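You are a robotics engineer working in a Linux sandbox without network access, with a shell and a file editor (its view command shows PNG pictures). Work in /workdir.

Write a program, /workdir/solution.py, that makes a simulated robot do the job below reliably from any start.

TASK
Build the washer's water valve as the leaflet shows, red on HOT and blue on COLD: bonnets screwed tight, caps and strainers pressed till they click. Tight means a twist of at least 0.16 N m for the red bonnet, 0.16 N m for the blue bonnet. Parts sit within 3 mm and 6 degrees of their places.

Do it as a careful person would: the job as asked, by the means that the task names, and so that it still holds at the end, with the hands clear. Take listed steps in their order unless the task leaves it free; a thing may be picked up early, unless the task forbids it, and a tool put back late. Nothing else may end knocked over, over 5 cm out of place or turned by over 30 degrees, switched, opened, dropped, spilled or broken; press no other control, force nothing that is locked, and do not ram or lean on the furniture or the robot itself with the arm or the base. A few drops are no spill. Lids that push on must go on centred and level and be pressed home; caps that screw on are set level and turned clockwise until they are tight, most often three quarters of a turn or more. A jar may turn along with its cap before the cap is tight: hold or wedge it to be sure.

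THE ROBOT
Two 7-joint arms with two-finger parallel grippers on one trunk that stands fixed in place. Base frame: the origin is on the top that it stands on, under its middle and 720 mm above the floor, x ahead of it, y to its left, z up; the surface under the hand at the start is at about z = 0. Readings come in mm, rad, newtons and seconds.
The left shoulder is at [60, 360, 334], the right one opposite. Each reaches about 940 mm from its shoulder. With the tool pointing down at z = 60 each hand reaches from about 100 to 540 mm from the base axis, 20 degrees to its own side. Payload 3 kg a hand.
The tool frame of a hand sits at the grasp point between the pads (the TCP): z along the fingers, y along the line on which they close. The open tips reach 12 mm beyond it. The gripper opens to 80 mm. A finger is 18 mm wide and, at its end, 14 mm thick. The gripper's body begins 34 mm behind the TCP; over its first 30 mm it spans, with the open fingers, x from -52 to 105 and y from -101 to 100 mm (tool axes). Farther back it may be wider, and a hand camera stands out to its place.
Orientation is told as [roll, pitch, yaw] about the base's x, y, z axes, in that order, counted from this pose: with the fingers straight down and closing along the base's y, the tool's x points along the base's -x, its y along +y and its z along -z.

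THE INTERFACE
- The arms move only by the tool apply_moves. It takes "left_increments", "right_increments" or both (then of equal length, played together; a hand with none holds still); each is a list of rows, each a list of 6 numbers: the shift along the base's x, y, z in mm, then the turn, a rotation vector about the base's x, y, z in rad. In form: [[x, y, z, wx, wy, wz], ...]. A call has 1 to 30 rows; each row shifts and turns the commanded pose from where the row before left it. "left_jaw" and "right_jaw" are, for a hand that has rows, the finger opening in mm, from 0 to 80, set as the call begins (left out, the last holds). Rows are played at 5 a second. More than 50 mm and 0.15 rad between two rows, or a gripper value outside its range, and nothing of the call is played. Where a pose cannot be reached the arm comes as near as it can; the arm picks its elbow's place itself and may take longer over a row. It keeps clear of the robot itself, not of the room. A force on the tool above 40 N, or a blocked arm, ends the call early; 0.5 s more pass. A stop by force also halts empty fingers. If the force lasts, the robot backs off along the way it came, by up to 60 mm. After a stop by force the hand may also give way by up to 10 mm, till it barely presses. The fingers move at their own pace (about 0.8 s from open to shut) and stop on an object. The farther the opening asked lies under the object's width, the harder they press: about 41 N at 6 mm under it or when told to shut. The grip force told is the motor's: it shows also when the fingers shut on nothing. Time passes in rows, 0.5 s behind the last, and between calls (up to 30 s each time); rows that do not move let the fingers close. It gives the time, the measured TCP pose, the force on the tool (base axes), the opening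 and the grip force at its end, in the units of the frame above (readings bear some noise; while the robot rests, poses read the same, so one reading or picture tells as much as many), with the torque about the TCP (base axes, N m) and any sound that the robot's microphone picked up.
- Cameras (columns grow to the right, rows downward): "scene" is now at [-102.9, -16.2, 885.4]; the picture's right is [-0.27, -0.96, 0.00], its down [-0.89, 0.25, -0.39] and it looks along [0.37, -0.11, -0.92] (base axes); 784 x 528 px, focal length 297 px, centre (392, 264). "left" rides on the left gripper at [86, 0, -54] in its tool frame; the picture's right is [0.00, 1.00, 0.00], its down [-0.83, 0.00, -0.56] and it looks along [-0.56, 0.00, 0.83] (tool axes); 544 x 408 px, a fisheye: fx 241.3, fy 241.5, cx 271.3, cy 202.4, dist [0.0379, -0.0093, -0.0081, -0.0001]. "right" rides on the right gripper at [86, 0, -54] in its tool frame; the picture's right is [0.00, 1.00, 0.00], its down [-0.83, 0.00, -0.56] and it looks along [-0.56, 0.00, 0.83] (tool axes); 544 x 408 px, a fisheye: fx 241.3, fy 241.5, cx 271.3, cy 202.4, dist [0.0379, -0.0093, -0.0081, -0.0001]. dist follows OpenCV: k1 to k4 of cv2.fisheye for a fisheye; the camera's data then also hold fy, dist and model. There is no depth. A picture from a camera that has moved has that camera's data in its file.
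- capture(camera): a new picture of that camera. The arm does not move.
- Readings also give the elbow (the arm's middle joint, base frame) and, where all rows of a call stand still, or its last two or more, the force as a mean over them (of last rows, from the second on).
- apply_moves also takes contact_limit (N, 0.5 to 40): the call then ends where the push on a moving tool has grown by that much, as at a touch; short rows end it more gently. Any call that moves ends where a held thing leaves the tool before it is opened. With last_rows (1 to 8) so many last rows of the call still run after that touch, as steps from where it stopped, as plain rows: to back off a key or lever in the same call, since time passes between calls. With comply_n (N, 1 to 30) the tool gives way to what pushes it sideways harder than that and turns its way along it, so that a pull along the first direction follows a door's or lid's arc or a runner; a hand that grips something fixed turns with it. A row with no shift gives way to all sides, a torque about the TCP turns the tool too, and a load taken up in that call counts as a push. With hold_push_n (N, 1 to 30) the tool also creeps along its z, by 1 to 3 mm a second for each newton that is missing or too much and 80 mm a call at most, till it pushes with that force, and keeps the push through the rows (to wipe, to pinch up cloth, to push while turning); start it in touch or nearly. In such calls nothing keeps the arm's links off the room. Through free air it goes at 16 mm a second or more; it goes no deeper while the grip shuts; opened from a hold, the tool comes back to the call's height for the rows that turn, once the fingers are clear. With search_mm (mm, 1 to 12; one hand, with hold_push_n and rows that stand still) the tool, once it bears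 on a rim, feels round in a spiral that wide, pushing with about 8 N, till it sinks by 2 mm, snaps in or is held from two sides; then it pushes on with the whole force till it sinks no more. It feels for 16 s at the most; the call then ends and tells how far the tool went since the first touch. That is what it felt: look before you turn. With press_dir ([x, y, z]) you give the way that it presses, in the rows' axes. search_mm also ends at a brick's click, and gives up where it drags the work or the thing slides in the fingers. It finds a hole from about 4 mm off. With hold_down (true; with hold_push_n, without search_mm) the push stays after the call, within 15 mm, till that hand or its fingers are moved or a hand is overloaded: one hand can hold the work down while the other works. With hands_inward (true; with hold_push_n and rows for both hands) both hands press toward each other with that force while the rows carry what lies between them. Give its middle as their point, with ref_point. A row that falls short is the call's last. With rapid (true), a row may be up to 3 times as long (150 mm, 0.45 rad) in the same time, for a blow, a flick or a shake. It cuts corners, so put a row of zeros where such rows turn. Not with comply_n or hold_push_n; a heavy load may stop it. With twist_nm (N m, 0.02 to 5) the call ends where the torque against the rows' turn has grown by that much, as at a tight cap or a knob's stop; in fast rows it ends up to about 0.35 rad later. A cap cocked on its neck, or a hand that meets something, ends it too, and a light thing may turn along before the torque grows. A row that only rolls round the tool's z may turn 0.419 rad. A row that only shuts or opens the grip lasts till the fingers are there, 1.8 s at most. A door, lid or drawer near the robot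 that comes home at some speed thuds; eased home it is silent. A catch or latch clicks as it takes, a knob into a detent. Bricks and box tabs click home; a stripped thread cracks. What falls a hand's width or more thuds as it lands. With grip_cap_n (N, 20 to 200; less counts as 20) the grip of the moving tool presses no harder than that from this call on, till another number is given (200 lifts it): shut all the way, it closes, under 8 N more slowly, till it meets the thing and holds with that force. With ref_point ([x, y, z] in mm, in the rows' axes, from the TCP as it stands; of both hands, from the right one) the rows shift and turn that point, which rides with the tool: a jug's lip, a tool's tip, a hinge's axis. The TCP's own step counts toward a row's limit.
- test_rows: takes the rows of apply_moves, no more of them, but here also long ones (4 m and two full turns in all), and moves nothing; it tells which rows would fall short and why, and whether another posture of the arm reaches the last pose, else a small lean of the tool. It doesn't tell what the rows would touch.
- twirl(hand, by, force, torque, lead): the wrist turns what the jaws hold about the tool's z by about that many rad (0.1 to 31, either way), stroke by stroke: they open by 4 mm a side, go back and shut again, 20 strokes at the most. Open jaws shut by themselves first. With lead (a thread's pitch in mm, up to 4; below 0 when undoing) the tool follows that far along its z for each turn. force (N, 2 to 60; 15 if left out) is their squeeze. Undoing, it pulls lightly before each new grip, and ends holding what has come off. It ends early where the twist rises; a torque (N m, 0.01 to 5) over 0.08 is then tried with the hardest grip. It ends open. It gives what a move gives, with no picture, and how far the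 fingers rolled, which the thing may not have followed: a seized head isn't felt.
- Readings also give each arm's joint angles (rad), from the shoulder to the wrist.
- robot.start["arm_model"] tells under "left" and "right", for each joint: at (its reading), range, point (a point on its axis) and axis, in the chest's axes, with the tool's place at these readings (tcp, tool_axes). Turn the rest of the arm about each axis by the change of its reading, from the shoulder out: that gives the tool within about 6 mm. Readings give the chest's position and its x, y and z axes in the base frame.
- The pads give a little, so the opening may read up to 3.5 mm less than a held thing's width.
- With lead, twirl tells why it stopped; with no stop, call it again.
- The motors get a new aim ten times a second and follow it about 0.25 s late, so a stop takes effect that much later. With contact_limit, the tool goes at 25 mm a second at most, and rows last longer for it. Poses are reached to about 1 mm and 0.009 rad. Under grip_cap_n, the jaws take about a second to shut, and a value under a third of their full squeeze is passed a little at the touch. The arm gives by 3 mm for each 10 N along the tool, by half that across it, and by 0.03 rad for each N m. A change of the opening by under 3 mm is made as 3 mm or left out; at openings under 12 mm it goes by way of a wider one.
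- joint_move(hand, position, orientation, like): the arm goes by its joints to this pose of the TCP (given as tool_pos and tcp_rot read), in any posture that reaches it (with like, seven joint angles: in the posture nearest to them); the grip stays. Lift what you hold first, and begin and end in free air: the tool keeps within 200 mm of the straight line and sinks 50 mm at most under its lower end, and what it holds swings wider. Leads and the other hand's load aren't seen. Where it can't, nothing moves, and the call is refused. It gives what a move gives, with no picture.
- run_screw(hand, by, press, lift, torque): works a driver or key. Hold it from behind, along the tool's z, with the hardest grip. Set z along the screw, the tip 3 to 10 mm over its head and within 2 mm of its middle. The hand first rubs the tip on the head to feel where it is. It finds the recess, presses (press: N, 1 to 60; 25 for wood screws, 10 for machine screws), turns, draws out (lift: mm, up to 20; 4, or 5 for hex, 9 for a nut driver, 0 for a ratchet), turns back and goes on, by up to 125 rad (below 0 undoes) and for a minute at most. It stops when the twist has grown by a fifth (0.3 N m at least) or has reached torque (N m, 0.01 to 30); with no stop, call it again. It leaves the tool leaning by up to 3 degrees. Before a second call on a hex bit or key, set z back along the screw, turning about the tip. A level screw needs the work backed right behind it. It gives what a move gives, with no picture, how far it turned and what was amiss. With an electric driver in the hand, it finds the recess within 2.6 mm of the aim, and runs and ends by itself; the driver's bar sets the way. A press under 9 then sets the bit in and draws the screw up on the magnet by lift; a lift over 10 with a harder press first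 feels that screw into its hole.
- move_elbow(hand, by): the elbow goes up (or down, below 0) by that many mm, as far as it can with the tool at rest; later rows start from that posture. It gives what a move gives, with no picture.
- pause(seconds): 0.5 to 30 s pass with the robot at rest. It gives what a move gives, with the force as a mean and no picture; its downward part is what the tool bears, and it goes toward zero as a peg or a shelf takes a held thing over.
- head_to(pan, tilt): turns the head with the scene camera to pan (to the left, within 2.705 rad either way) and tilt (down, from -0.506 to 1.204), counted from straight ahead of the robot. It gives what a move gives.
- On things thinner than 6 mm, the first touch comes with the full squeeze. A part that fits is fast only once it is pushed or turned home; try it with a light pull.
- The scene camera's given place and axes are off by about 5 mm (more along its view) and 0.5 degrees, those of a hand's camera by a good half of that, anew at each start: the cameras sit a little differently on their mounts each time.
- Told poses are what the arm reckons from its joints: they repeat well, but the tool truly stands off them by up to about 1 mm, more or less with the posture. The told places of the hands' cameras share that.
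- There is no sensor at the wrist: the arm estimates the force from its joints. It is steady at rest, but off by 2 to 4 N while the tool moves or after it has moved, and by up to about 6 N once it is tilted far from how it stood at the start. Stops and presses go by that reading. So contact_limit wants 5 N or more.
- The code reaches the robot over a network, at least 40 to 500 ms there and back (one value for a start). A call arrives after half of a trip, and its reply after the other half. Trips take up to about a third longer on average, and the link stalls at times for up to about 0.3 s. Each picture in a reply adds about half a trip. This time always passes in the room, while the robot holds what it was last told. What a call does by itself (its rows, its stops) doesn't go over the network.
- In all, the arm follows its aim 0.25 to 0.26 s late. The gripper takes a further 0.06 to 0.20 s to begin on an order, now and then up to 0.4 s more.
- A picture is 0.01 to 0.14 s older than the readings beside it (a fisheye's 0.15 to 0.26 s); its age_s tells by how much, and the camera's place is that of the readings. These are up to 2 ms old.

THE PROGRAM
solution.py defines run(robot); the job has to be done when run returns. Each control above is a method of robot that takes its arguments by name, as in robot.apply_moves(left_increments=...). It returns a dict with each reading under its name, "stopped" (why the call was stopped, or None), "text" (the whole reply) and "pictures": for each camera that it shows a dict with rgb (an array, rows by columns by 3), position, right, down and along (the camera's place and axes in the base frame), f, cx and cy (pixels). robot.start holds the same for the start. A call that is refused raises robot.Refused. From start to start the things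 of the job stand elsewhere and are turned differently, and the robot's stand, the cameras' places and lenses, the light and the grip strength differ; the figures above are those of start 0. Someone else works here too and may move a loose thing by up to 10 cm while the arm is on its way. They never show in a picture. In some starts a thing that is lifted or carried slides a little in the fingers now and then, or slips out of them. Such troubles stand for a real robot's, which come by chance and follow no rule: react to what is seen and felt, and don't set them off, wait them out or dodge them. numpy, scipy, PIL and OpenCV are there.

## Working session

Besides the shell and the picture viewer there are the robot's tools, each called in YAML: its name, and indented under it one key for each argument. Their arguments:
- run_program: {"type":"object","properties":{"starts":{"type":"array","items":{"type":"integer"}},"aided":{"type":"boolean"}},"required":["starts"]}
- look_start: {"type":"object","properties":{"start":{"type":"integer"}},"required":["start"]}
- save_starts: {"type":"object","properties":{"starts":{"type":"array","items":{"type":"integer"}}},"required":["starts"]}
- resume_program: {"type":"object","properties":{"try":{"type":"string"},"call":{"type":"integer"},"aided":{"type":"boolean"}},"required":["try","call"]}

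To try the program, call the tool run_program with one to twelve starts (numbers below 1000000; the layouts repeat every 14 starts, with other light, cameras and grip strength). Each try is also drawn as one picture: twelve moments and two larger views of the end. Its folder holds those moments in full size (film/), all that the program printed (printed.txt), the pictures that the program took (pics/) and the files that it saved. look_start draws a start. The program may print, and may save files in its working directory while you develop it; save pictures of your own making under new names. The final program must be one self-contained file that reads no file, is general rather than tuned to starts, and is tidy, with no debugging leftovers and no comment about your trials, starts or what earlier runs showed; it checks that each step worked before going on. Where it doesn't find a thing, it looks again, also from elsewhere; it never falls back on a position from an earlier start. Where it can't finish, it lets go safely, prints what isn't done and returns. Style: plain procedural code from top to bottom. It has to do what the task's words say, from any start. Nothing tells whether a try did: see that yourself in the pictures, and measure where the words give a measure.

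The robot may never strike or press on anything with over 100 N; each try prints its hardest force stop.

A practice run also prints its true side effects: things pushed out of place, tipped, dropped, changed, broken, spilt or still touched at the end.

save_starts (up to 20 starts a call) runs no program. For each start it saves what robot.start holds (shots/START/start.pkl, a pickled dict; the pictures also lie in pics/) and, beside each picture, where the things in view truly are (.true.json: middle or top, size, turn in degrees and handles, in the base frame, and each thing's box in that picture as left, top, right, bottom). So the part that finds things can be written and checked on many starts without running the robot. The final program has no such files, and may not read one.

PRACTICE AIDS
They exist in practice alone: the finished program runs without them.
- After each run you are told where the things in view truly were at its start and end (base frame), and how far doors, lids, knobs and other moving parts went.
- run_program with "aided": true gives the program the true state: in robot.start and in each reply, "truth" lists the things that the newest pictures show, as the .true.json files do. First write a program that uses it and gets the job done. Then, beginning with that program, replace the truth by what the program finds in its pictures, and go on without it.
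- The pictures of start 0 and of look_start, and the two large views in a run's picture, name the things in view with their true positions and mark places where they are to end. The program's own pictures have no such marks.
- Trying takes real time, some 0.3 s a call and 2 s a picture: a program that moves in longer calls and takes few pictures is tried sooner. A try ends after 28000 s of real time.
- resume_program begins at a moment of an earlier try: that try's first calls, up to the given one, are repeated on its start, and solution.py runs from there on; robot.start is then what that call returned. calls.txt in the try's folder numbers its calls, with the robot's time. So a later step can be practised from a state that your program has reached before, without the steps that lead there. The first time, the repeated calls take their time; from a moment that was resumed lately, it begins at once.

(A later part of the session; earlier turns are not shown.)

```bash
cd /workdir && cat src/70_choose.py src/80_handle.py src/85_fit.py src/90_run.py
```

```text
# ---------------------------------------------------------------- choosing grips and places

GRIPS = {  # how high a part is held when it stands and when it lies, its width there, and the jaws' opening
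    "diaphragm": (20.5, 14, 8, 30), "bonnet": (42, 43, 15, 36), "plunger": (53, 44, 10, 30),
    "coil": (32, 22, 36, 54), "cap": (22, 17, 26, 46), "strainer": (28.5, 23, 10, 32)}
SPINS = np.radians(np.arange(0, 360, 15))
LEANS = (0, 0.25, -0.25, 0.45, -0.45, 0.65, 0.8)
LIFT = 76.0


def tip_depth(lean):
    """How far the fingers' lowest corner lies under the tool's point."""
    return 12 * np.cos(lean) + 9 * abs(np.sin(lean))


def grips_on(thing, leans):
    """The tool poses in which the fingers hold a part across its axis."""
    T, (standing, lying, _, _) = thing["pose"], GRIPS[family(thing["kind"])]
    if is_upright(thing):
        yaws = SPINS[np.abs(np.sin(SPINS)) > 0.8] if thing["kind"] == "coil" else SPINS
        return [T @ tool_pose((0, 0, standing - 12 + tip_depth(lean)), yaw, lean) for lean in leans for yaw in yaws]
    x, y, z = apply(T, (0, 0, lying))
    return [tool_pose((x, y, max(z, tip_depth(lean) + 2.5)), heading(T) + yaw, lean)
            for lean in leans for yaw in (0, np.pi)]


def pinches_on(thing):
    """The tool poses in which the fingers pinch the top of a lying bonnet's ring."""
    return [thing["pose"] @ pose((0, 0, 9), lean * UP) @ pose((-22, 0, 0), (0, np.pi / 2, 0)) @ pose(turn=yaw * UP)
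            for lean in (0, 0.35, -0.35, 0.6, -0.6) for yaw in (np.pi / 2, -np.pi / 2)]


def best_approaches(hand, around, tools, jaw, rise, near, enough=3):
    """(cost, tool pose, posture above it) for some of the poses that the hand can come straight down to."""
    balls = carried(np.array(tools), hand_balls(jaw))
    spare = hand_spare(around, balls)
    for z in np.linspace(0, rise, 4)[1:]:
        if (spare > 0).any():
            spare[spare > 0] = np.minimum(spare[spare > 0], hand_spare(around, balls[spare > 0] + (0, 0, z, 0)))
    here = link_poses(hand, near)[0, 8]
    turns = np.array([np.linalg.norm(turn_between(here, tool)) for tool in tools])
    leans = np.arccos(np.minimum([-tool[2, 2] for tool in tools], 1))
    guess = 0.1 * turns + 2 * (leans - leans.min()) + 0.08 * np.maximum(8 - spare, 0)
    found = []
    for k in np.argsort(guess):
        if spare[k] > 0 and len(found) < enough:
            best = best_posture(hand, around, [shifted(tools[k], rise * UP), tools[k]], near)
            if best:
                found.append((guess[k] + best[0], tools[k], best[1]))
    return sorted(found, key=lambda f: f[0])


def near_posture(hand):
    return S["joints"][hand] if S["working"] == hand else S["rest"][hand]


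def picks(hand, thing, tools, ignore, enough=3):
    around = surroundings(hand, ignore)
    return best_approaches(hand, around, tools, GRIPS[family(thing["kind"])][3], LIFT, near_posture(hand), enough)


def righted(thing, tool):
    """How nearly upright a grip can set a lying part down: the tilt that is left."""
    lean, tilt = np.arcsin(tool[2, 0]), tilt_of(thing)
    facing = np.cos(heading(tool) - heading(thing["pose"])) > 0
    return max(tilt - (lean + 0.8 if facing else 1.1 - lean), 0.0)


def useful_picks(hand, thing, ignore, enough=3):
    """Picks that bring a part on: by the builder for fitting, or by either hand for standing it up."""
    if is_upright(thing):
        return picks(hand, thing, grips_on(thing, [0]), ignore, enough) if hand == S["builder"] else []
    tools = [tool for tool in grips_on(thing, (0.8, 0.7, -0.5, -0.4)) if righted(thing, tool) < 0.38]
    return picks(hand, thing, tools, ignore, enough)


def free_spots(thing):
    """Places on the table with room for a part, the best first."""
    spots = table_grid(32, 65)
    spots = spots[np.linalg.norm(spots - S["middle"], axis=1) < 420]
    balls = np.c_[spots + 15 * UP, np.full(len(spots), 30)][:, None]
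    around = surroundings(S["builder"], [thing])
    gap = np.min([shape_gap(balls, around["shape"]), room_gap(balls) - 25, ball_gap(balls, around["robot"]) - 40], 0)
    cost = np.linalg.norm(spots - S["middle"], axis=1) + 0.3 * np.linalg.norm(spots - thing["pose"][:3, 3], axis=1) - 5 * gap
    return [spots[k] for k in np.argsort(cost) if gap[k] > 10]


def best_put(hand, thing, in_hand, tilt, near):
    """(tool pose, posture above it, the part's pose afterwards) to set a part down for its next step, or None."""
    kind, around = thing["kind"], surroundings(hand, [thing])
    settled = 0.0 if tilt < 0.4 else tilt
    best, least = None, np.inf
    for rank, spot in enumerate(free_spots(thing)[:100]):
        if least < 1.2 + 0.04 * rank:
            break
        if not settled and kind != "coil":
            if not useful_picks(S["builder"], {"kind": kind, "pose": rest_pose(kind, spot, 0, 0)}, [thing], 1):
                continue
        tools = [rest_pose(kind, spot, yaw, tilt) @ np.linalg.inv(in_hand) for yaw in SPINS]
        for cost, tool, posture in best_approaches(hand, around, tools, GRIPS[family(kind)][3], LIFT, near, 8 if settled else 4):
            after = {"kind": kind, "pose": rest_pose(kind, spot, heading(tool @ in_hand), settled)}
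            if cost + 0.02 * rank < least and any(useful_picks(h, after, [thing], 1) for h in {hand, S["builder"]}):
                best, least = (tool, posture, after["pose"]), cost + 0.02 * rank
    return best


def next_step(thing):
    """(hand, tool pose, posture above it, tilt at which to set the part down or None to fit it), or None."""
    hands = sorted(HANDS, key=lambda h: h != S["builder"])
    for hand in hands:
        for _, tool, posture in useful_picks(hand, thing, [thing]):
            if is_upright(thing):
                return hand, tool, posture, None
            tilt = righted(thing, tool)
            if best_put(hand, thing, np.linalg.inv(tool) @ thing["pose"], tilt, posture):
                return hand, tool, posture, tilt
    choices = [grips_on(thing, leans) for leans in (LEANS[:3], LEANS[3:])]
    if family(thing["kind"]) == "bonnet" and not is_upright(thing):
        choices.append(pinches_on(thing))
    for tools in choices:
        for hand in hands:
            for _, tool, posture in picks(hand, thing, tools, [thing]):
                if best_put(hand, thing, np.linalg.inv(tool) @ thing["pose"], tilt_of(thing), posture):
                    return hand, tool, posture, tilt_of(thing)
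    return None


# ---------------------------------------------------------------- taking parts and setting them down

def opening(kind):
    return GRIPS[family(kind)][3]


def others_than(thing):
    return [t for t in S["fixed"] + S["loose"] if t is not thing]


def forget(thing):
    S["loose"] = [t for t in S["loose"] if t is not thing]


def has_room(hand, around, tool, jaw):
    """Whether the hand can still come straight down to a pose, now that the things around it are seen afresh."""
    balls = carried(np.array([shifted(tool, z * UP) for z in (0, 20, 40)]), hand_balls(jaw))
    return shape_gap(balls, around["shape"]).min() > 0.5


def lower(hand, tool, beyond):
    """Goes gently down till the hand touches something, or is that far under a pose; gives the height left."""
    way = S["tool"][hand][2, 3] - tool[2, 3] + beyond
    if way > 0.5:
        slide(hand, shifted(aim_of(hand), -way * UP), step=2.5, contact_limit=6)
    return S["tool"][hand][2, 3] - tool[2, 3]


def pick(hand, thing, tool, posture):
    """Looks at a part from above and grips it; tells False if things no longer stand as planned."""
    kind = thing["kind"]
    work_with(hand)
    travel(hand, posture)
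    view, seen = look_around(hand)
    now = min((t for t in seen if t["kind"] == kind), key=lambda t: apart(t, thing), default=None)
    forget(thing)
    if now is None or apart(now, thing) > 45:
        return False
    S["loose"] = [t for t in S["loose"] if not is_same(t, now)] + [now]
    if apart(now, thing) > 14 or abs(tilt_of(now) - tilt_of(thing)) > 0.2:
        return False
    is_round = is_upright(now) and kind != "coil"
    spread = [2, 2, 0.2, 1e-3, 1e-3, 1e-3 if is_round else 0.08]
    now["pose"], _ = fit_thing(view, now, spread, (5, 4, 3, 2, 2), pose(middle_of(now)), others_than(now))
    if is_round:
        now["pose"] = pose(now["pose"][:3, 3], heading(thing["pose"]) * UP)
    if np.linalg.norm(turn_between(thing["pose"], now["pose"])) > 0.3:
        return False
    in_hand = np.linalg.inv(tool) @ thing["pose"]
    tool = now["pose"] @ np.linalg.inv(in_hand)
    if not has_room(hand, surroundings(hand, [now]), tool, opening(kind)):
        return False
    slide(hand, shifted(tool, 45 * UP), jaw=opening(kind))
    slide(hand, tool, contact_limit=8)
    if miss(hand, tool) > 3:
        raise Trouble(f"the fingers met something on the way to the {kind}")
    set_jaw(hand, 0)
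    if S["jaw"][hand] < 3:
        raise Trouble(f"the fingers shut beside the {kind}")
    forget(now)
    S["held"] = {"kind": kind, "pose": in_hand}
    rise(hand)
    check_hold(hand)
    return True


def measure_hold(hand, view):
    """Brings the held part's pose in the hand up to date."""
    tool, held = S["tool"][hand], S["held"]
    thing = {"kind": held["kind"], "pose": tool @ held["pose"]}
    twist = 0.05 if held["kind"] == "coil" else 1e-3
    T, share = fit_thing(view, thing, [0.5, 0.6, 1.5, 0.005, 0.02, twist], (4, 3, 2, 2), tool)
    held["pose"] = np.linalg.inv(tool) @ T


def let_go(hand):
    """Opens the fingers, and lifts them clear."""
    set_jaw(hand, opening(S["held"]["kind"]))
    S["held"] = None
    rise(hand)
    set_jaw(hand, 80)


def put(hand, tilt):
    """Sets the held part down on a free place of the table, at this tilt."""
    held, kind = S["held"], S["held"]["kind"]
    for _ in range(4):
        thing = {"kind": kind, "pose": S["tool"][hand] @ held["pose"]}
        plan = best_put(hand, thing, held["pose"], tilt, S["joints"][hand])
        if plan is None:
            break
        tool, posture, settled = plan
        place = tool @ held["pose"]
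        travel(hand, posture)
        measure_hold(hand, look_around(hand)[0])
        check_hold(hand)
        tool = place @ np.linalg.inv(held["pose"])
        around = surroundings(hand)
        if has_room(hand, around, tool, opening(kind)) and shape_gap(carried(tool[None], load_balls(hand)), around["shape"]) > 5:
            slide(hand, shifted(tool, 12 * UP))
            lower(hand, tool, 5)
            check_hold(hand)
            let_go(hand)
            S["loose"].append({"kind": kind, "pose": settled, "error": 12.0, "fit": 1.0})
            look_around(hand)
            return
    raise Trouble(f"no place to set the {kind} down")


def fetch(kind):
    """Brings a part upright into the builder's hand, by way of the table and the other hand where needed."""
    for _ in range(14):
        if not known(kind):
            search(kind)
        thing, (hand, tool, posture, tilt) = first_step(kind)
        if pick(hand, thing, tool, posture):
            if tilt is None:
                return
            put(hand, tilt)
    raise Trouble(f"the {kind} does not come to hand")


def first_step(kind):
    for thing in known(kind):
        step = next_step(thing)
        if step:
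            return thing, step
    S["loose"] = [thing for thing in S["loose"] if thing["kind"] != kind]
    raise Trouble(f"no hand can get at the {kind}")


# ---------------------------------------------------------------- fitting parts to the valve

SITES = {  # a part's place along y and its height when home; how far above that it hovers, meets the valve, comes to rest
    "diaphragm": (0, 43, 33, 7, 0), "bonnet": (0, 42, 42, 13, 7), "plunger": (0, 61, 57, 41, 0),
    "coil": (0, 58, 72, 56, 0), "cap": (0, 93, 39, 21, 1.5), "strainer": (INLET_Y, 28, 47, 13, 1.5)}


def site_of(kind, colour):
    """A part's pose when it is home, in the valve's frame."""
    y, z = SITES[family(kind)][:2]
    return pose((SEAT_X[colour], y, z))


def bring_above(hand, kind, colour, attempt):
    """Carries the held part over its site and looks at both; gives the tool's pose for the part being home."""
    held, valve, site = S["held"], S["fixed"][0]["pose"], site_of(kind, colour)
    spins = [0] if kind == "coil" else SPINS
    tools = [valve @ site @ pose(turn=spin * UP) @ np.linalg.inv(held["pose"]) for spin in spins]
    found = best_approaches(hand, surroundings(hand), tools, opening(kind), SITES[family(kind)][2], S["joints"][hand], 3 + 2 * attempt)
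    if not found:
        put(hand, 0.0)
        raise Trouble(f"the hand has no room to fit the {kind} as it holds it")
    _, tool, posture = found[attempt % len(found)]
    place = np.linalg.inv(valve) @ tool @ held["pose"]
    travel(hand, posture)
    view = look(hand)
    check_hold(hand)
    measure_hold(hand, view)
    valve, _ = fit_valve(view, valve)
    return valve @ place @ np.linalg.inv(held["pose"])


def insert(hand, kind, tool):
    """Lowers the held part till it rests in its site, feeling round where it meets a rim."""
    _, _, _, entry, rest = SITES[family(kind)]
    slide(hand, shifted(tool, (entry + 4) * UP))
    for _ in range(3):
        if lower(hand, tool, 3) < rest + 2.5:
            return check_hold(hand)
        check_hold(hand)
        play(hand, np.zeros((5, 6)), hold_push_n=8, search_mm=4, press_dir=[0, 0, -1])
    raise Trouble(f"the {kind} does not go in")


def press(hand, kind):
    for force in (12, 18, 24, 30):
        if not S["clicked"]:
            play(hand, np.zeros((8, 6)), hold_push_n=force, press_dir=[0, 0, -1])
    if not S["clicked"]:
        raise Trouble(f"the {kind} does not click")


def screw(hand, kind):
    """Turns the bonnet till the twist shows it tight; one that binds early is taken off again."""
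    turned = 0.0
    for _ in range(4):
        reply = note(S["robot"].twirl(hand=hand, by=12, force=30, torque=TIGHT, lead=PITCH))
        turned += reply["fingers rolled"]
        if reply["stopped"]:
            break
    if turned > 12 and "twist" in str(reply["stopped"]):
        return
    note(S["robot"].twirl(hand=hand, by=-min(turned + 3, 30), force=40, lead=-PITCH))
    set_jaw(hand, 0)
    raise Trouble(f"the {kind} does not screw down")


TIGHT = 0.22  # N m, with a margin over the 0.16 asked for
PITCH = 2.0


def fit_part(kind, colour, attempt):
    hand = S["builder"]
    tool = bring_above(hand, kind, colour, attempt)
    S["clicked"] = False
    insert(hand, kind, tool)
    if family(kind) == "bonnet":
        screw(hand, kind)
    if family(kind) in ("cap", "strainer"):
        press(hand, kind)
    let_go(hand)
    thing = {"kind": kind, "pose": S["fixed"][0]["pose"] @ site_of(kind, colour)}
    check_site(hand, thing)
    S["fixed"].append(thing)


def check_site(hand, thing):
    view = look(hand)
    T, share = fit_thing(view, thing, [0.4, 0.4, 3, 0.01, 0.01, 0.08 if thing["kind"] == "coil" else 1e-3], (6, 4, 3, 2, 2), thing["pose"], S["fixed"])
    return T, share


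def recover():
    """Lifts the hand clear after a mishap and, if it is empty, opens it and looks around."""
    hand = S["working"]
    if hand is None:
        return
    if S["jaw"][hand] < 3:
        S["held"] = None
    rise(hand)
    if S["jaw"][hand] < 3:
        S["held"] = None
    if S["held"] is None:
        set_jaw(hand, 80)
        look_around(hand, 300)
    elif hand != S["builder"] or abs(S["held"]["pose"][2, 2]) < 0.95:
        put(hand, tilt_of({"pose": S["tool"][hand] @ S["held"]["pose"]}))


def install(kind, colour):
    for attempt in range(7):
        try:
            if attempt:
                recover()
            if S["held"] is None:
                fetch(kind)
            fit_part(kind, colour, attempt)
            return
        except Trouble as trouble:
            print(f"{trouble}; trying again")
    raise Trouble(f"the {kind} could not be fitted")


# ---------------------------------------------------------------- the job

def run(robot):
    S.clear()
    S.update(robot=robot, joints={}, tool={}, aim={}, jaw={}, mount={}, fixed=[], loose=[], held=None, working=None,
             clicked=False, ceiling=0.0)
    note(robot.start)
    steps = [(f"{colour} {part}" if part in ("bonnet", "cap") else part, colour)
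             for part in ("diaphragm", "bonnet", "plunger", "coil", "cap", "strainer") for colour in SEAT_X]
    try:
        survey()
        while steps:
            install(*steps[0])
            steps.pop(0)
        park()
        print("The valve is built.")
    except (Trouble, robot.Refused) as trouble:
        print(f"Stopped: {trouble}.")
        print("Not done:", ", ".join(f"{family(kind)} on the {colour} side" for kind, colour in steps))
```

```bash
cd /workdir && cat src/30_kin.py src/40_plan.py src/45_move.py
```

```text
# ---------------------------------------------------------------- the arms' kinematics

SIDE = {"left": 1, "right": -1}
LINKS = [(0, 334, 0), (0, 0, -1), (0, 316, 1), (82.5, 0, 1), (-82.5, 384, -1), (0, 0, 1), (88, 0, 1)]
TOOL_LENGTH = 207.0
JOINT_ZERO = np.array([0, 0, 0, 0, 0, np.pi, 0])
JOINT_LOW = np.array([-2.862, -1.728, -2.862, 0.105, -2.862, -0.576, -3.648])
JOINT_HIGH = np.array([2.862, 1.728, 2.862, 3.037, 2.862, 3.124, 2.077])


def other(hand):
    return "left" if hand == "right" else "right"


def joint_signs(hand):
    s = -SIDE[hand]
    return np.array([s, 1, s, -1, s, -1, s])


def link_poses(hand, joints):
    """For each row of joint angles: the poses of the base, the seven links and the tool."""
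    angles = np.atleast_2d(joints) * joint_signs(hand) + JOINT_ZERO
    out = np.empty((len(angles), 9, 4, 4))
    out[:, 0] = pose((60, 360 * SIDE[hand], 0))
    for k, (a, d, twist) in enumerate(LINKS):
        spin = np.tile(np.eye(4), (len(angles), 1, 1))
        spin[:, 0, 0] = spin[:, 1, 1] = np.cos(angles[:, k])
        spin[:, 1, 0] = np.sin(angles[:, k])
        spin[:, 0, 1] = -spin[:, 1, 0]
        spin[:, 2, 3] = d
        out[:, k + 1] = out[:, k] @ pose((a, 0, 0), (twist * np.pi / 2, 0, 0)) @ spin
    out[:, 8] = out[:, 7] @ pose((0, 0, TOOL_LENGTH), np.pi * UP)
    return out


def postures(hand, T, step=0.06):
    """The joint angles that put the tool at T, over the whole range of the last joint."""
    signs = joint_signs(hand)
    t7 = np.arange(JOINT_LOW[6], JOINT_HIGH[6], step) * signs[6]
    x6 = np.sin(t7)[:, None] * T[:3, 1] - np.cos(t7)[:, None] * T[:3, 0]
    y6 = -T[:3, 2]
    z6 = np.cross(x6, y6)
    wrist = T[:3, 3] + TOOL_LENGTH * y6 - 88 * x6 - (60, 360 * SIDE[hand], 334)
    upper, lower = np.hypot(316, 82.5), np.hypot(384, 82.5)
    found = []
    with np.errstate(invalid="ignore", divide="ignore"):
        bend = np.arccos((upper ** 2 + lower ** 2 - (wrist ** 2).sum(1)) / (2 * upper * lower))
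        t4 = np.arctan2(316, 82.5) + np.arctan2(384, 82.5) + bend - 2 * np.pi
        c4, s4 = np.cos(t4)[:, None], np.sin(t4)[:, None]
        along, across = 384 + 316 * c4 - 82.5 * s4, 316 * s4 + 82.5 * c4 - 82.5
        wx, wy = (wrist * x6).sum(1), wrist @ y6
        rise = np.arcsin(along[:, 0] / np.hypot(wx, wy))
        for t6 in (rise - np.arctan2(wy, wx), np.pi - rise - np.arctan2(wy, wx)):
            c6, s6 = np.cos(t6)[:, None], np.sin(t6)[:, None]
            x5, z5 = c6 * x6 - s6 * y6, s6 * x6 + c6 * y6
            x4 = (wrist - along * z5) / across
            t5 = np.arctan2((x4 * z6).sum(1), (x4 * x5).sum(1))
            x3, y3, z3 = c4 * x4 - s4 * z5, np.cross(z5, x4), s4 * x4 + c4 * z5
            for flip in (1, -1):
                t1, t2 = np.arctan2(flip * z3[:, 1], flip * z3[:, 0]), flip * np.arccos(z3[:, 2])
                z2 = np.stack([-np.sin(t1), np.cos(t1), 0 * t1], 1)
                t3 = np.arctan2((z2 * x3).sum(1), (z2 * y3).sum(1))
                q = (np.stack([t1, t2, t3, t4, t5, t6, t7], 1) - JOINT_ZERO) * signs
                q = (q - JOINT_LOW) % (2 * np.pi) + JOINT_LOW
                found.append(q[(q < JOINT_HIGH).all(1)])
    return np.concatenate(found)


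def joint_room(joints):
    """How far each posture is from the nearest end of a joint."""
    return np.minimum(joints - JOINT_LOW, JOINT_HIGH - joints).min(-1)


def follow(hand, joints, goal, steps):
    """The postures that straight rows to the pose goal lead through, from each given posture."""
    q = np.atleast_2d(joints)
    way = []
    for k in list(range(steps, 0, -1)) + [1]:
        F = link_poses(hand, q)
        tool, axes = F[:, 8], F[:, 1:8, :3, 2] * joint_signs(hand)[:, None]
        levers = np.cross(axes, tool[:, None, :3, 3] - F[:, 1:8, :3, 3]) / 1000
        J = np.concatenate([levers, axes], 2)
        turn = Rotation.from_matrix(goal[:3, :3] @ tool[:, :3, :3].transpose(0, 2, 1)).as_rotvec()
        error = np.concatenate([(goal[:3, 3] - tool[:, :3, 3]) / 1000, turn], 1) / k
        gram = J.transpose(0, 2, 1) @ J + 1e-5 * np.eye(6)
        q = q + (J @ np.linalg.solve(gram, error[..., None]))[..., 0]
        way.append(q)
    return np.stack(way, 1)


# ---------------------------------------------------------------- the robot's bulk, as balls

ARM_BALLS = np.array([  # link, centre in the link's frame, radius
    (0, 0, 0, 30, 80), (0, 0, 0, 100, 68), (0, -85, 30, 25, 70), (0, -85, -30, 25, 70),
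    (1, 0, 0, -170, 60), (1, 0, -15, -115, 60), (1, 0, -45, -60, 58), (1, 0, -30, 0, 62), (1, 0, -75, 0, 58),
    (2, 0, 0, 30, 62), (2, 0, 0, 75, 58), (2, 0, -60, 45, 58), (2, 0, -120, 15, 60), (2, 0, -170, 0, 60),
    (3, 0, 0, -105, 60), (3, 25, 10, -60, 60), (3, 55, 35, -30, 55), (3, 82, 60, 0, 55), (3, 82, 20, 0, 58),
    (4, 0, 0, 20, 58), (4, 0, 0, 60, 55), (4, -30, 30, 35, 55), (4, -60, 60, 10, 60), (4, -82, 100, 0, 60),
    (5, 0, 0, -225, 60), (5, 0, 30, -185, 58), (5, 0, 65, -140, 40), (5, 0, 80, -95, 38),
    (5, 0, 85, -55, 42), (5, 0, 80, 0, 52), (5, 0, 45, 0, 52),
    (6, 0, 0, 10, 53), (6, 45, 0, 10, 52), (6, 88, 38, 0, 48), (6, 88, -10, 0, 52),
    (7, 0, 0, 72, 50), (7, 0, 58, 82, 30), (7, 0, -58, 82, 30), (7, 0, 88, 90, 15), (7, 0, -88, 90, 15)], float)
HAND_BALLS = np.array(  # in the tool's frame: the palm, the box behind it, the camera and its stalk
    [(x, y, -44, 11) for x in (-11, 11) for y in np.linspace(-91, 91, 15)]
    + [(0, y, z, r) for z, r in ((-62, 25), (-84, 27)) for y in np.linspace(-78, 78, 8)]
    + [(x, y, z, 10) for x in (-30, -45) for y in (-11, 11) for z in (-52, -72)]
    + [(95, -5, -65, 20), (95, 5, -65, 20), (72, 0, -75, 10), (56, 0, -82, 10), (38, 0, -89, 12)], float)
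POST_BALLS = np.array(
    [(0, 0, 20, 52), (0, 0, 60, 42)] + [(x, y, 92, 22) for x in (-70, -40, -10, 20, 48) for y in (-14, 14)]
    + [(13 - 0.22 * z, 0, z, 22) for z in range(120, 760, 22)] + [(-120, 0, 900, 120)], float)


def hand_balls(jaw):
    finger = [(x, jaw / 2 + y, z, r) for x, y, z, r in
              ((-3, 7, 5, 7), (3, 7, 5, 7), (-3, 8, -4, 8), (3, 8, -4, 8), (0, 13, -15, 12), (0, 15, -26, 13))]
    return np.concatenate([HAND_BALLS, finger, np.array(finger) * (1, -1, 1, 1)])


def carried(poses, balls):
    """The balls, given in a frame, for each of that frame's poses."""
    centres = balls[:, :3] @ poses[:, :3, :3].transpose(0, 2, 1) + poses[:, None, :3, 3]
    return np.concatenate([centres, np.broadcast_to(balls[:, 3:], centres.shape[:2] + (1,))], 2)


def arm_balls(hand, frames):
    """The left arm is the mirror image of the right one."""
    balls = []
    for k in range(8):
        link = ARM_BALLS[ARM_BALLS[:, 0] == k, 1:]
        link[:, 2 if k in (2, 4, 6) else 1] *= -SIDE[hand]
        balls.append(carried(frames[:, k], link))
    return np.concatenate(balls, 1)


def robot_balls(hand, joints, jaw):
    """For each posture: the balls of an arm and its hand."""
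    frames = link_poses(hand, joints)
    return np.concatenate([arm_balls(hand, frames), carried(frames[:, 8], hand_balls(jaw))], 1)


# ---------------------------------------------------------------- clearance

BEVELS = unit(np.array([(i, j, k) for i in (-1, 0, 1) for j in (-1, 0, 1) for k in (0, 1) if i or j or k]
                       + [(0, -265, 151), (0, 265, 41), (305, -265, 151), (-305, -265, 151)], float))
LOW_THINGS = 62.0  # no loose part stands higher


def ball_gap(balls, others):
    """For each row of balls: the gap to the nearest of the other balls."""
    gaps = (cdist(balls[..., :3].reshape(-1, 3), others[:, :3]) - others[:, 3]).min(1)
    return (gaps.reshape(balls.shape[:2]) - balls[..., 3]).min(1)


def room_gap(balls):
    """For each row of balls: the gap to the wall, to the shelf on it and to the leaflet."""
    p = balls[..., :3]
    wall = S["wall"][3] - p @ S["wall"][:3]
    shelf = np.maximum(wall - 270, 0.87 * (600 + 0.55 * wall - p[..., 2]))
    local = apply(np.linalg.inv(S["leaflet"]["pose"]), p)
    leaflet = (local @ BEVELS.T - (LEAFLET @ BEVELS.T).max(0)).max(-1)
    return (np.minimum(np.minimum(wall, shelf), leaflet) - balls[..., 3]).min(1)


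def shape_gap(balls, shape):
    """For each row of balls: the gap to a shape that stands on the table."""
    gaps = np.full(balls.shape[:2], 40.0)
    low = balls[..., 2] - balls[..., 3] < 160
    p, gap = balls[low][:, :3], gaps[low] + balls[low][:, 3]
    for T, half, is_round, _ in shape:
        near = np.abs(p - T[:3, 3]).max(1) < half.max() * 1.5 + 100
        if near.any():
            d = np.abs((p[near] - T[:3, 3]) @ T[:3, :3])
            if is_round:
                d = np.stack([np.hypot(d[:, 0], d[:, 1]), 0 * d[:, 0], d[:, 2]], 1)
            gap[near] = np.minimum(gap[near], np.linalg.norm(np.maximum(d - half, 0), axis=1))
    gaps[low] = gap - balls[low][:, 3]
    return gaps.min(1)


def surroundings(hand, without=()):
    """What an arm has to keep clear of, on the table and of the robot, once the other arm rests."""
    things = [t for t in S["fixed"] + S["loose"] if not any(t is w for w in without)]
    idle = S["rest"][other(hand)] if S["working"] == other(hand) else S["joints"][other(hand)]
    other_arm = robot_balls(other(hand), idle, 80)[0]
    other_arm[6:, 3] += 16  # joint_move wants a wide berth between the arms
    return {"shape": shapes_of(things), "robot": np.concatenate([POST_BALLS, other_arm]),
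            "foot": robot_balls(hand, S["joints"][hand], 80)[0, :6]}


def hand_spare(around, balls):
    """For each row of a hand's balls: the room that it has to spare."""
    return np.min([shape_gap(balls, around["shape"]) - 2, (balls[..., 2] - balls[..., 3]).min(1) - 1,
                   room_gap(balls) - 14, ball_gap(balls, around["robot"]) - 10,
                   ball_gap(balls, around["foot"]) - 10], 0)


def arm_spare(hand, around, frames):
    """For each posture: the room that the moving links have to spare."""
    balls = arm_balls(hand, frames)[:, 9:]
    return np.min([shape_gap(balls, around["shape"]) - 10, (balls[..., 2] - balls[..., 3]).min(1) - 25,
                   room_gap(balls) - 25, ball_gap(balls, around["robot"]) - 12,
                   ball_gap(balls[:, -9:], around["foot"]) - 10], 0)


def load_balls(hand):
    """Balls round what the hand holds, in the tool's frame."""
    pieces = shape_of(S["held"]) if S["held"] and S["working"] == hand else []
    return np.array([np.r_[T[:3, 3] + end * T[:3, 2] * max(half[2] - half[0], 0), half[0]]
                     for T, half, _, _ in pieces for end in (-1, 1)]).reshape(-1, 4)


def travel_spare(hand, around, joints):
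    """The same for postures on the way, where hand and load stay high and point down."""
    frames = link_poses(hand, joints)
    balls = carried(frames[:, 8], np.concatenate([hand_balls(S["jaw"][hand]), load_balls(hand)]))
    return np.min([arm_spare(hand, around, frames), hand_spare(around, balls) - 12,
                   (balls[..., 2] - balls[..., 3]).min(1) - LOW_THINGS - 8,
                   -100 * (frames[:, 8, 2, 2] + 0.35), 300 * (joint_room(joints) - 0.08)], 0)


# ---------------------------------------------------------------- ways through the joints' space

JOINT_WEIGHT = np.array([1.0, 1.0, 0.8, 0.8, 0.5, 0.5, 0.25])
RANDOM = np.random.default_rng(1)


def joint_distance(a, b):
    return np.linalg.norm((a - b) * JOINT_WEIGHT, axis=-1)


def find_way(hand, goal):
    """Postures to pass from here to the goal: two trees grow till they meet, then corners are cut."""
    around, start = surroundings(hand), S["joints"][hand]
    ends = np.array([start, goal])
    lack = np.minimum(travel_spare(hand, around, ends), 0) - 1.5

    def free_part(a, b):
        line = np.linspace(a, b, int(joint_distance(a, b) / 0.035) + 2)
        allowed = (lack + 25 * joint_distance(line[:, None], ends)).min(1)
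        blocked = np.flatnonzero(travel_spare(hand, around, line) < np.minimum(allowed, 0))
        return 1.0 if len(blocked) == 0 else max(blocked[0] - 2, 0) / len(line)

    def grow(tree, target):
        branch = min(tree, key=lambda b: joint_distance(b[-1], target))
        part = free_part(branch[-1], target)
        if part > 0:
            tree.append(branch + [branch[-1] + part * (target - branch[-1])])
        return part

    trees = [[[start]], [[goal]]]
    met = grow(trees[0], goal) == 1
    for k in range(500):
        if met:
            break
        target = start + RANDOM.random() * (goal - start) + RANDOM.normal(size=7) * min(0.15 + 0.01 * k, 1.0)
        if grow(trees[k % 2], target) > 0:
            met = grow(trees[1 - k % 2], trees[k % 2][-1][-1]) == 1
    if not met:
        raise Trouble(f"no free way for the {hand} arm")
    way = trees[0][-1] + trees[1][-1][-2::-1]
    for _ in range(30 if len(way) > 2 else 0):
        i, j = np.sort(RANDOM.integers(len(way) - 1, size=2))
        a, b = (way[k] + RANDOM.random() * (way[k + 1] - way[k]) for k in (i, j))
        if i < j and free_part(a, b) == 1:
            way = way[:i + 1] + [a, b] + way[j + 1:]
    short = [0]
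    while short[-1] < len(way) - 1:
        i = short[-1]
        short.append(next(j for j in range(len(way) - 1, i, -1) if j == i + 1 or free_part(way[i], way[j]) == 1))
    return [way[k] for k in short]


def best_posture(hand, around, tools, near):
    """(cost, posture) at the first tool pose from which straight rows pass all the others, or None."""
    q = postures(hand, tools[0])
    q = q[joint_room(q) > 0.13]
    if len(q) == 0:
        return None
    spare = arm_spare(hand, around, link_poses(hand, q))
    cost = (joint_distance(q, near) + 0.5 * np.abs(q[:, 2]) + 0.3 * np.abs(q[:, 4])
            + 4 * np.maximum(0.4 - joint_room(q), 0) + 0.05 * np.maximum(25 - spare, 0))
    order = [k for k in np.argsort(cost) if spare[k] > 0]
    order = np.array(order[:: len(order) // 14 + 1], int)
    now = q[order]
    for before, tool in zip(tools, tools[1:]):
        if len(order) == 0:
            break
        steps = int(np.linalg.norm(tool[:3, 3] - before[:3, 3]) / 35 + np.linalg.norm(turn_between(before, tool)) / 0.15)
        way = follow(hand, now, tool, steps + 2)
        frames = link_poses(hand, way.reshape(-1, 7))
        spare = arm_spare(hand, around, frames).reshape(way.shape[:2]).min(1)
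        miss = np.linalg.norm(link_poses(hand, way[:, -1])[:, 8, :3, 3] - tool[:3, 3], axis=1)
        room = joint_room(way).min(1)
        cost[order] += 4 * np.maximum(0.3 - room, 0) + 0.05 * np.maximum(15 - spare, 0)
        good = (room > 0.1) & (spare > 0) & (miss < 1) & (np.abs(np.diff(way, axis=1)).max((1, 2)) < 0.35)
        order, now = order[good], way[good, -1]
    if len(order) == 0:
        return None
    best = order[np.argmin(cost[order])]
    return cost[best], q[best]


# ---------------------------------------------------------------- moving

DOWN = pose(turn=(0, np.pi, 0))


def note(reply):
    """Keeps the readings of a reply."""
    for hand in HANDS:
        T = pose(reply[hand + "_tool_pos"])
        T[:3, :3] = Rotation.from_euler("xyz", reply[hand + "_tcp_rot"]).as_matrix() @ DOWN[:3, :3]
        S["tool"][hand] = T
        S["joints"][hand] = np.array(reply[hand + "_joint angles"])
        S["jaw"][hand] = reply[hand + "_grip_width"]
    S["clicked"] = S["clicked"] or any(sound in str(reply.get("heard")) for sound in ("snap", "click"))
    return reply


def play(hand, rows, jaw=None, **options):
    """Plays rows, and keeps the pose that they command, which the arm only comes near."""
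    rows = np.asarray(rows, float)
    options[hand + "_increments"] = rows.tolist()
    if jaw is not None:
        options[hand + "_jaw"] = float(jaw)
    aim = nudged(aim_of(hand), rows.sum(0))
    reply = note(S["robot"].apply_moves(**options))
    S["aim"][hand] = S["tool"][hand] if reply["stopped"] or "hold_push_n" in options else aim
    return reply


def aim_of(hand):
    aim = S["aim"].get(hand, S["tool"][hand])
    near = miss(hand, aim) < 1.6 and np.linalg.norm(turn_between(aim, S["tool"][hand])) < 0.02
    return aim if near else S["tool"][hand]


def slide(hand, goal, step=25.0, **options):
    """Moves the tool straight to a pose."""
    now = aim_of(hand)
    shift, turn = goal[:3, 3] - now[:3, 3], turn_between(now, goal)
    count = min(int(max(np.linalg.norm(shift) / step, np.linalg.norm(turn) / 0.12)) + 1, 30)
    return play(hand, np.tile(np.r_[shift, turn] / count, (count, 1)), **options)


def miss(hand, goal):
    return np.linalg.norm(S["tool"][hand][:3, 3] - goal[:3, 3])


def set_jaw(hand, width, **options):
    return play(hand, np.zeros((3, 6)), width, **options)


def joint_step(hand, joints):
    """Goes to a posture by the joints; tells whether the robot took the move."""
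    T = link_poses(hand, joints)[0, 8]
    angles = Rotation.from_matrix(T[:3, :3] @ DOWN[:3, :3]).as_euler("xyz")
    try:
        note(S["robot"].joint_move(hand=hand, position=T[:3, 3].tolist(), orientation=angles.tolist(),
                                   like=joints.tolist()))
    except S["robot"].Refused:
        return False
    S["aim"][hand] = T
    return True


def is_tame(hand, a, b):
    """Whether joint_move takes the straight way between two postures."""
    p = link_poses(hand, np.linspace(a, b, 9))[:, 8, :3, 3]
    return (np.linalg.norm(p - np.linspace(p[0], p[-1], 9), axis=1).max() < 110
            and p[:, 2].min() > min(p[0, 2], p[-1, 2]) - 25 and joint_distance(a, b) < 1.5)


def travel(hand, goal):
    """Takes the arm to a posture through free air; a refused step is cut short, and at last made by rows."""
    way = find_way(hand, goal)[1:]
    for _ in range(60):
        here, T = S["joints"][hand], link_poses(hand, way[0])[0, 8]
        if not (is_tame(hand, here, way[0]) and joint_step(hand, way[0])):
            if joint_distance(here, way[0]) > 0.2:
                way.insert(0, (here + way[0]) / 2)
                continue
            slide(hand, T)
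        check_hold(hand)
        if miss(hand, T) > 12:
            break
        if len(way) == 1:
            S["ceiling"] = T[2, 3]
            return
        way = way[1:] if joint_distance(S["joints"][hand], way[0]) < 0.15 else find_way(hand, goal)[1:]
    raise Trouble(f"the {hand} arm does not take its planned way")


def rise(hand):
    """Lifts the hand straight back to the height that it came down from."""
    lack = S["ceiling"] - S["tool"][hand][2, 3]
    if lack > 3:
        slide(hand, shifted(aim_of(hand), lack * UP), step=15)


def check_hold(hand):
    if S["held"] and S["jaw"][hand] < 3:
        raise Trouble(f"the {S['held']['kind']} slipped out of the fingers")


def resting_posture(hand):
    """A folded posture, swung away from the work as far as the room allows."""
    x, y = S["middle"][:2] - (60, 360 * SIDE[hand])
    best = []
    for lift, bend in ((-1.2, 2.8), (-0.9, 2.8), (-0.9, 2.6), (-0.6, 2.7), (-0.3, 2.6)):
        pans = -SIDE[hand] * np.arctan2(y, x) - np.arange(0, 2.4, 0.1)
        q = np.array([(pan, lift, 0, bend, 0, np.pi - bend - lift, -0.8) for pan in pans])
        balls = robot_balls(hand, q, 80)[:, 9:]
        away = np.linalg.norm(balls[..., :2] - S["middle"][:2], axis=2).min(1)
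        spare = np.minimum(room_gap(balls) - 35, 100 * joint_room(q) - 20)
        passable = np.cumsum(room_gap(balls[:, 15:]) < 20) == 0
        best += list(zip(away + 10 * pans + 50 * np.minimum(spare, 0) + 1000 * passable, q))
    return max(best, key=lambda b: b[0])[1]
```

```bash
cd /workdir && cat dev/trace.py dev/replay.py dev/t13.py dev/common.py dev/t9.py dev/ed.py dev/mont.py
```

```text
# ======== development logging only
import pickle, time, traceback
np.set_printoptions(precision=1,suppress=True,linewidth=250)
_N={'black diaphragm':'diaphragm','steel plunger':'plunger','solenoid coil':'coil','red coil cap':'red cap','blue coil cap':'blue cap','inlet strainer':'strainer','plunger holder':'holder'}
_D={'truth':[],'clock':0,'calls':0,'looks':[]}
_f=open('log.txt','w')
def _log(*a): print(f"[{_D['calls']:3d} {_D['clock']:4.0f}s]",*a,file=_f,flush=True)
def _true(kind,p):
    c=[t for t in _D['truth'] if _N.get(t['name'],t['name'])==kind]
    if not c: return 'no truth'
    t=min(c,key=lambda t:np.linalg.norm(np.array(t['centre'])-p)); m=np.array(t['centre'],float)
    if kind=='coil': m=m-6.5*(pose(turn=np.radians(t['yaw'])*UP)@pose(turn=(0,np.radians(t['tilt']),0)))[:3,1]
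    return f"true-est {m-p} tilt {t['tilt']} yaw {t['yaw']}"
class _Spy:
    def __init__(s,r): s.r=r; s.start=r.start; s.Refused=r.Refused
    def __getattr__(s,name):
        def call(**k):
            try: r=getattr(s.r,name)(**k)
            except s.Refused as e: _log('REFUSED',name,e); raise
            _D['calls']+=1; _D['clock']=r.get('clock',_D['clock'])
            if name=='capture':
                tr=r.get('truth',[]); _D['truth']=tr.get('things',tr) if isinstance(tr,dict) else tr
                import copy; _D['looks'].append(copy.deepcopy(dict({x:S.get(x) for x in S if x!='robot'},camera=k['camera'],call=_D['calls'],truth=_D['truth'])))
            h=k.get('hand') or ('left' if 'left_increments' in k else 'right' if 'right_increments' in k else None)
            st=str(r.get('stopped'))
            if h and (name=='twirl' or 'hold_push_n' in k or r.get('heard') or (st!='None' and 'as much as was asked' not in st)):
                _log('    ',name,{a:b for a,b in k.items() if 'increments' not in a and a not in('like','orientation','position','hand','press_dir')},np.array(r[h+'_tool_pos']),'F',r[h+'_ft_force'],'w',r[h+'_grip_width'],st.split(';')[0][-90:],{a:b for a,b in r.items() if not a.startswith(('left_','right_','chest','head','text','clock','stopped','pictures','truth'))})
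            return r
        return call
def _wrap(name,before=None,after=None):
    f=globals()[name]
    def g(*a,**k):
        t0=time.process_time(); b=before(*a) if before else None
        r=f(*a,**k)
        if after: after(r,b,time.process_time()-t0,*a)
        return r
    globals()[name]=g
def _fit(r,b,dt,view,thing,*a):
    if thing['kind'] in('holder','leaflet'): return
    T,share=r; t=dict(kind=thing['kind'],pose=T); fr=a[2]
    _log('    fit',thing['kind'],'moved',(T[:3,3]-thing['pose'][:3,3])@fr[:3,:3],np.degrees(turn_between(thing['pose'],T)@fr[:3,:3]),f'share {share:.2f}',_true(t['kind'],middle_of(t)),f"est yaw {np.degrees(heading(T)):.0f} tilt {np.degrees(tilt_of(t)):.0f}")
_wrap('fit_thing',None,_fit)
_wrap('fit_valve',None,lambda r,b,dt,v,V:_log('    valve',r[0][:3,3]-V[:3,3],np.degrees(turn_between(V,r[0])),f'{r[1]:.2f}'))
_wrap('calibrate',None,lambda r,b,dt,v,V:_log('calibrate',len(v),r[0][:3,3],r[1][:3,3],f'{np.degrees(heading(r[1])):.2f} {r[2]:.2f}'))
_wrap('survey',None,lambda r,b,dt:_log('survey',f'{dt:.0f}s',[(t['kind'],middle_of(t)[:2].round().tolist(),round(t['error'])) for t in S['loose']]))
_wrap('pick',lambda h,t,tool,q:_log('  pick',t['kind'],h,tool[:3,3],f'lean {np.arcsin(tool[2,0]):.2f} tilt {tilt_of(t):.2f}'),lambda r,b,dt,h,*a:_log('  picked' if r else '  NOT AS PLANNED','w',S['jaw'][h]))
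_wrap('put',lambda h,tilt:_log('  put',h,f'{tilt:.2f}'),lambda r,b,dt,h,*a:_log('  was put',S['tool'][h][:3,3],f'cpu {dt:.0f}s'))
_wrap('lower',None,lambda r,b,dt,h,tool,by:_log('    lower',S['tool'][h][:3,3]-tool[:3,3]))
_wrap('search',lambda k:_log('SEARCH',k))
_wrap('recover',lambda *a:_log('RECOVER'))
_wrap('install',lambda *a:_log('install',*a))
_wrap('fit_part',lambda *a:_log('  fit_part',*a))
_print=print
def print(*a,**k):
    _print(*a,**k)
    if 'file' not in k: _log('PRINT',*a)
_run=run
def run(robot):
    try: _run(_Spy(robot))
    except Exception: _log(traceback.format_exc()); raise
    finally: _log('end cpu',time.process_time()); pickle.dump(_D['looks'],open('looks.pkl','wb'))
exec(open('dev/data.py').read())
exec(open('dev/t7.py').read().split("if __name__")[0].split('\n',1)[1])
import functools,copy
@functools.lru_cache(None)
def looks(run): return pickle.load(open(glob.glob(f'runs/{run}*')[0]+'/looks.pkl','rb'))
def replay(run,call,exact=False):
    L=[l for l in looks(run) if l['call']<=call][-1]; d=glob.glob(f'runs/{run}*')[0]
    S.clear(); S.update(copy.deepcopy(L)); k=[i for i,l in enumerate(looks(run)) if l is L][0]
    p=[p for p in sorted(glob.glob(d+'/pics/*.png')) if '/000_' not in p][k]
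    return make_view(L['camera'],loadpic(p))
def true_things():
    out=[]
    for t in S['truth']:
        k,T=true_pose(t)
        if k!='leaflet': out.append(dict(kind=k,pose=T))
    return out
def edges_of(v,t,others=()):
    e=moved_edges(t['pose'],shape_edges(SHAPES[t['kind']],apply(np.linalg.inv(t['pose']),v['pose'][:3,3]))); return e[in_sight(v,e[:,:3],shapes_of([t,*others]))]
def std_clear(view):
    leaflet = [(T, half + 7, is_round, colour) for T, half, is_round, colour in shape_of(S["leaflet"])]
    return clear_pixels(view, shapes_of(S["fixed"]) + leaflet + held_shape())
exec(open('dev/replay.py').read())
ims=[];lab=[]
for run,call,kind in (('012_start112',104,'red bonnet'),('012_start112',108,'red bonnet'),('012_start112',112,'red bonnet'),('012_start110',159,'red bonnet'),('012_start110',162,'red bonnet'),('012_start101',130,'red bonnet'),('012_start100',260,'blue bonnet'),('012_start100',500,'blue bonnet')):
    v=replay(run,call); t=[t for t in true_things() if t['kind']==kind]
    if not t: continue
    t=t[0]; clear=std_clear(v); F=find_things(v,clear,PARTS,42,middle_of(t),50)
    E=[(edges_of(v,f),(0,255,0)) for f in F]
    print(run,call,[(f['kind'],round(tilt_of(f),1),round(f['fit'],2),round(f['gain']),round(apart(f,t))) for f in F])
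    pts=middle_of(t)+45*np.array([[1,1,0],[-1,1,0],[1,-1,0],[-1,-1,0]])*.8
    ims.append(zoom(v,pts,E,300,gamma=.8)); lab.append(f'{run[4:]} {call}')
    w=dict(v,rgb=255*np.dstack([likeness(v['colour'],kind.split()[0]),likeness(v['colour'],'steel'),likeness(v['colour'],'table')])*(.4+.6*clear[...,None])); ims.append(zoom(w,pts,[],300,gamma=1)); lab.append('')
mont(ims,4,'a.png',lab)
import sys,glob,json,pickle,time,os
sys.path.insert(0,'/workdir/dev')
from mont import mont
from scipy.optimize import least_squares
exec(''.join(open(f).read() for f in sorted(glob.glob('/workdir/src/*.py'))))
np.set_printoptions(precision=2,suppress=True,linewidth=170)
def start(s):
    d=pickle.load(open(f'/workdir/shots/{s}/start.pkl','rb'))
    S.clear(); S.update(aim={},working=None,joints={},tool={},jaw={},mount={},fixed=[],loose=[],held=None,clicked=False); note(d)
    return d
def truth(s):
    seen={}
    for c in ['scene','left','right']:
        for t in json.load(open(f'/workdir/shots/{s}/pics/000_{c}.true.json'))['things']: seen[(t['name'],tuple(t['centre']))]=t
    return list(seen.values())
NAMES={'black diaphragm':'diaphragm','steel plunger':'plunger','solenoid coil':'coil','red coil cap':'red cap','blue coil cap':'blue cap','inlet strainer':'strainer','plunger holder':'holder'}
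def true_pose(t):
    k=NAMES.get(t['name'],t['name'])
    T=pose(t['centre'],np.radians(t['yaw'])*UP)@pose(turn=(0,np.radians(t['tilt']),0))@pose((0,-6.5 if k=='coil' else 0,-t['size'][2]/2))
    return k,T
def loadpic(path):
    path=path.replace('.png','')
    c=json.load(open(path+'.json')); c['rgb']=cv2.imread(path+'.png')[:,:,::-1].copy(); return c
def bgr(v): return np.ascontiguousarray(v['rgb'][:,:,::-1].clip(0,255).astype(np.uint8))
def outline(im,m,col=(0,255,255)):
    cs,_=cv2.findContours(m.astype(np.uint8),cv2.RETR_LIST,cv2.CHAIN_APPROX_NONE); cv2.drawContours(im,cs,-1,col,1)
exec(open('dev/data.py').read())
def report(found,things,v,clear,tag,tol=14):
    out=[]; used=set()
    for t in things:
        m=middle_of(t)
        if t['kind']=='plunger' and t['pose'][2,3]>3: continue
        c=[k for k,f in enumerate(found) if np.linalg.norm((middle_of(f)-m)[:2])<tol+8]
        vis=(clear&covered(v,shape_of(t),0)).sum()/max(covered(v,shape_of(t),0).sum(),1)
        if not c:
            if vis>.6: out.append(f"MISS {t['kind']} {m[:2]} vis {vis:.2f}")
            continue
        k=max(c,key=lambda k:found[k]['gain']); f=found[k]; used.add(k)
        dy=np.degrees((heading(f['pose'])-heading(t['pose'])+np.pi)%(2*np.pi)-np.pi)
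        STAT.append((f['kind'],f['fit'],f['gain'],f['free'],np.linalg.norm((middle_of(f)-m)[:2])))
        if f['kind']!=t['kind'] or abs(tilt_of(f)-tilt_of(t))>.2 or (tilt_of(t)>.3 and abs(dy)>15): out.append(f"WRONG {t['kind']} {m[:2]} as {f['kind']} tilt {tilt_of(f):.1f} dy {dy:.0f} fit {f['fit']:.2f} gain {f['gain']:.0f} seen {f['seen']:.2f}")
    for k,f in enumerate(found):
        if k not in used: out.append(f"EXTRA {f['kind']} {middle_of(f)[:2]} tilt {tilt_of(f):.1f} fit {f['fit']:.2f} gain {f['gain']:.0f} seen {f['seen']:.2f} cr {f['free']:.2f}")
    for o in out: print(' ',tag,o)
STAT=[]
def stats():
    for k in PARTS:
        x=np.array([s[1:] for s in STAT if s[0]==k])
        if len(x): print(k,len(x),*[np.percentile(x[:,i],[0,10,50,100]) for i in range(4)])
if __name__=='__main__':
  for s in map(int,sys.argv[1:]):
    d=start(s); t0=time.time(); v=make_view('scene',d['pictures']['scene']); find_table(v)
    clear=clear_pixels(v,[])
    L=max(find_things(v,clear,['leaflet'],330,S['table'][:3,3],750),key=lambda t:t['gain'])
    clear=clear_pixels(v,shape_of(L))
    V=max(find_things(v,clear,['valve'],120,S['table'][:3,3],750),key=lambda t:t['gain']); t1=time.time()
    print(s,S['table_half'],'leaf',(L['pose']-leaflet_of(s))[:2,3],round(np.degrees(turn_between(leaflet_of(s),L['pose'])[2]),1),round(L['fit'],2),'valve',(V['pose']-valve_of(s))[:2,3],round(np.degrees(turn_between(valve_of(s),V['pose'])[2]),1),round(V['fit'],2),round(t1-t0,1))
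    clear=clear_pixels(v,shape_of(L)+shape_of(V))
    F=find_things(v,clear,PARTS,42,S['table'][:3,3],750)
    report(F,things_of(s),v,clear,f'{s} {time.time()-t1:.1f}s')
  stats()
def sub(p,a,b):
    s=open(p).read(); assert a in s,(p,a); open(p,'w').write(s.replace(a,b))
def between(p,a,b,new):
    s=open(p).read(); i=s.index(a); j=s.index(b,i) if b else len(s); open(p,'w').write(s[:i]+new+s[j:])
import cv2,numpy as np,glob,sys
def mont(ims,cols,out,labels=None):
    h=max(i.shape[0] for i in ims); w=max(i.shape[1] for i in ims)
    W=np.zeros((h*((len(ims)+cols-1)//cols),w*cols,3),np.uint8)
    for k,i in enumerate(ims):
        i=np.ascontiguousarray(i if i.ndim==3 else np.dstack([i]*3))
        if labels: cv2.putText(i,str(labels[k]),(3,14),0,.5,(0,255,255),1)
        W[k//cols*h:k//cols*h+i.shape[0],k%cols*w:k%cols*w+i.shape[1]]=i
    cv2.imwrite(out,W)
if __name__=='__main__':
    s=float(sys.argv[1]); f=sys.argv[3:]
    mont([cv2.resize(cv2.imread(i),None,fx=s,fy=s,interpolation=cv2.INTER_AREA if s<1 else cv2.INTER_CUBIC) for i in f],int(sys.argv[2]),'a.png',[i.split('/')[-1][:-4] for i in f])
```

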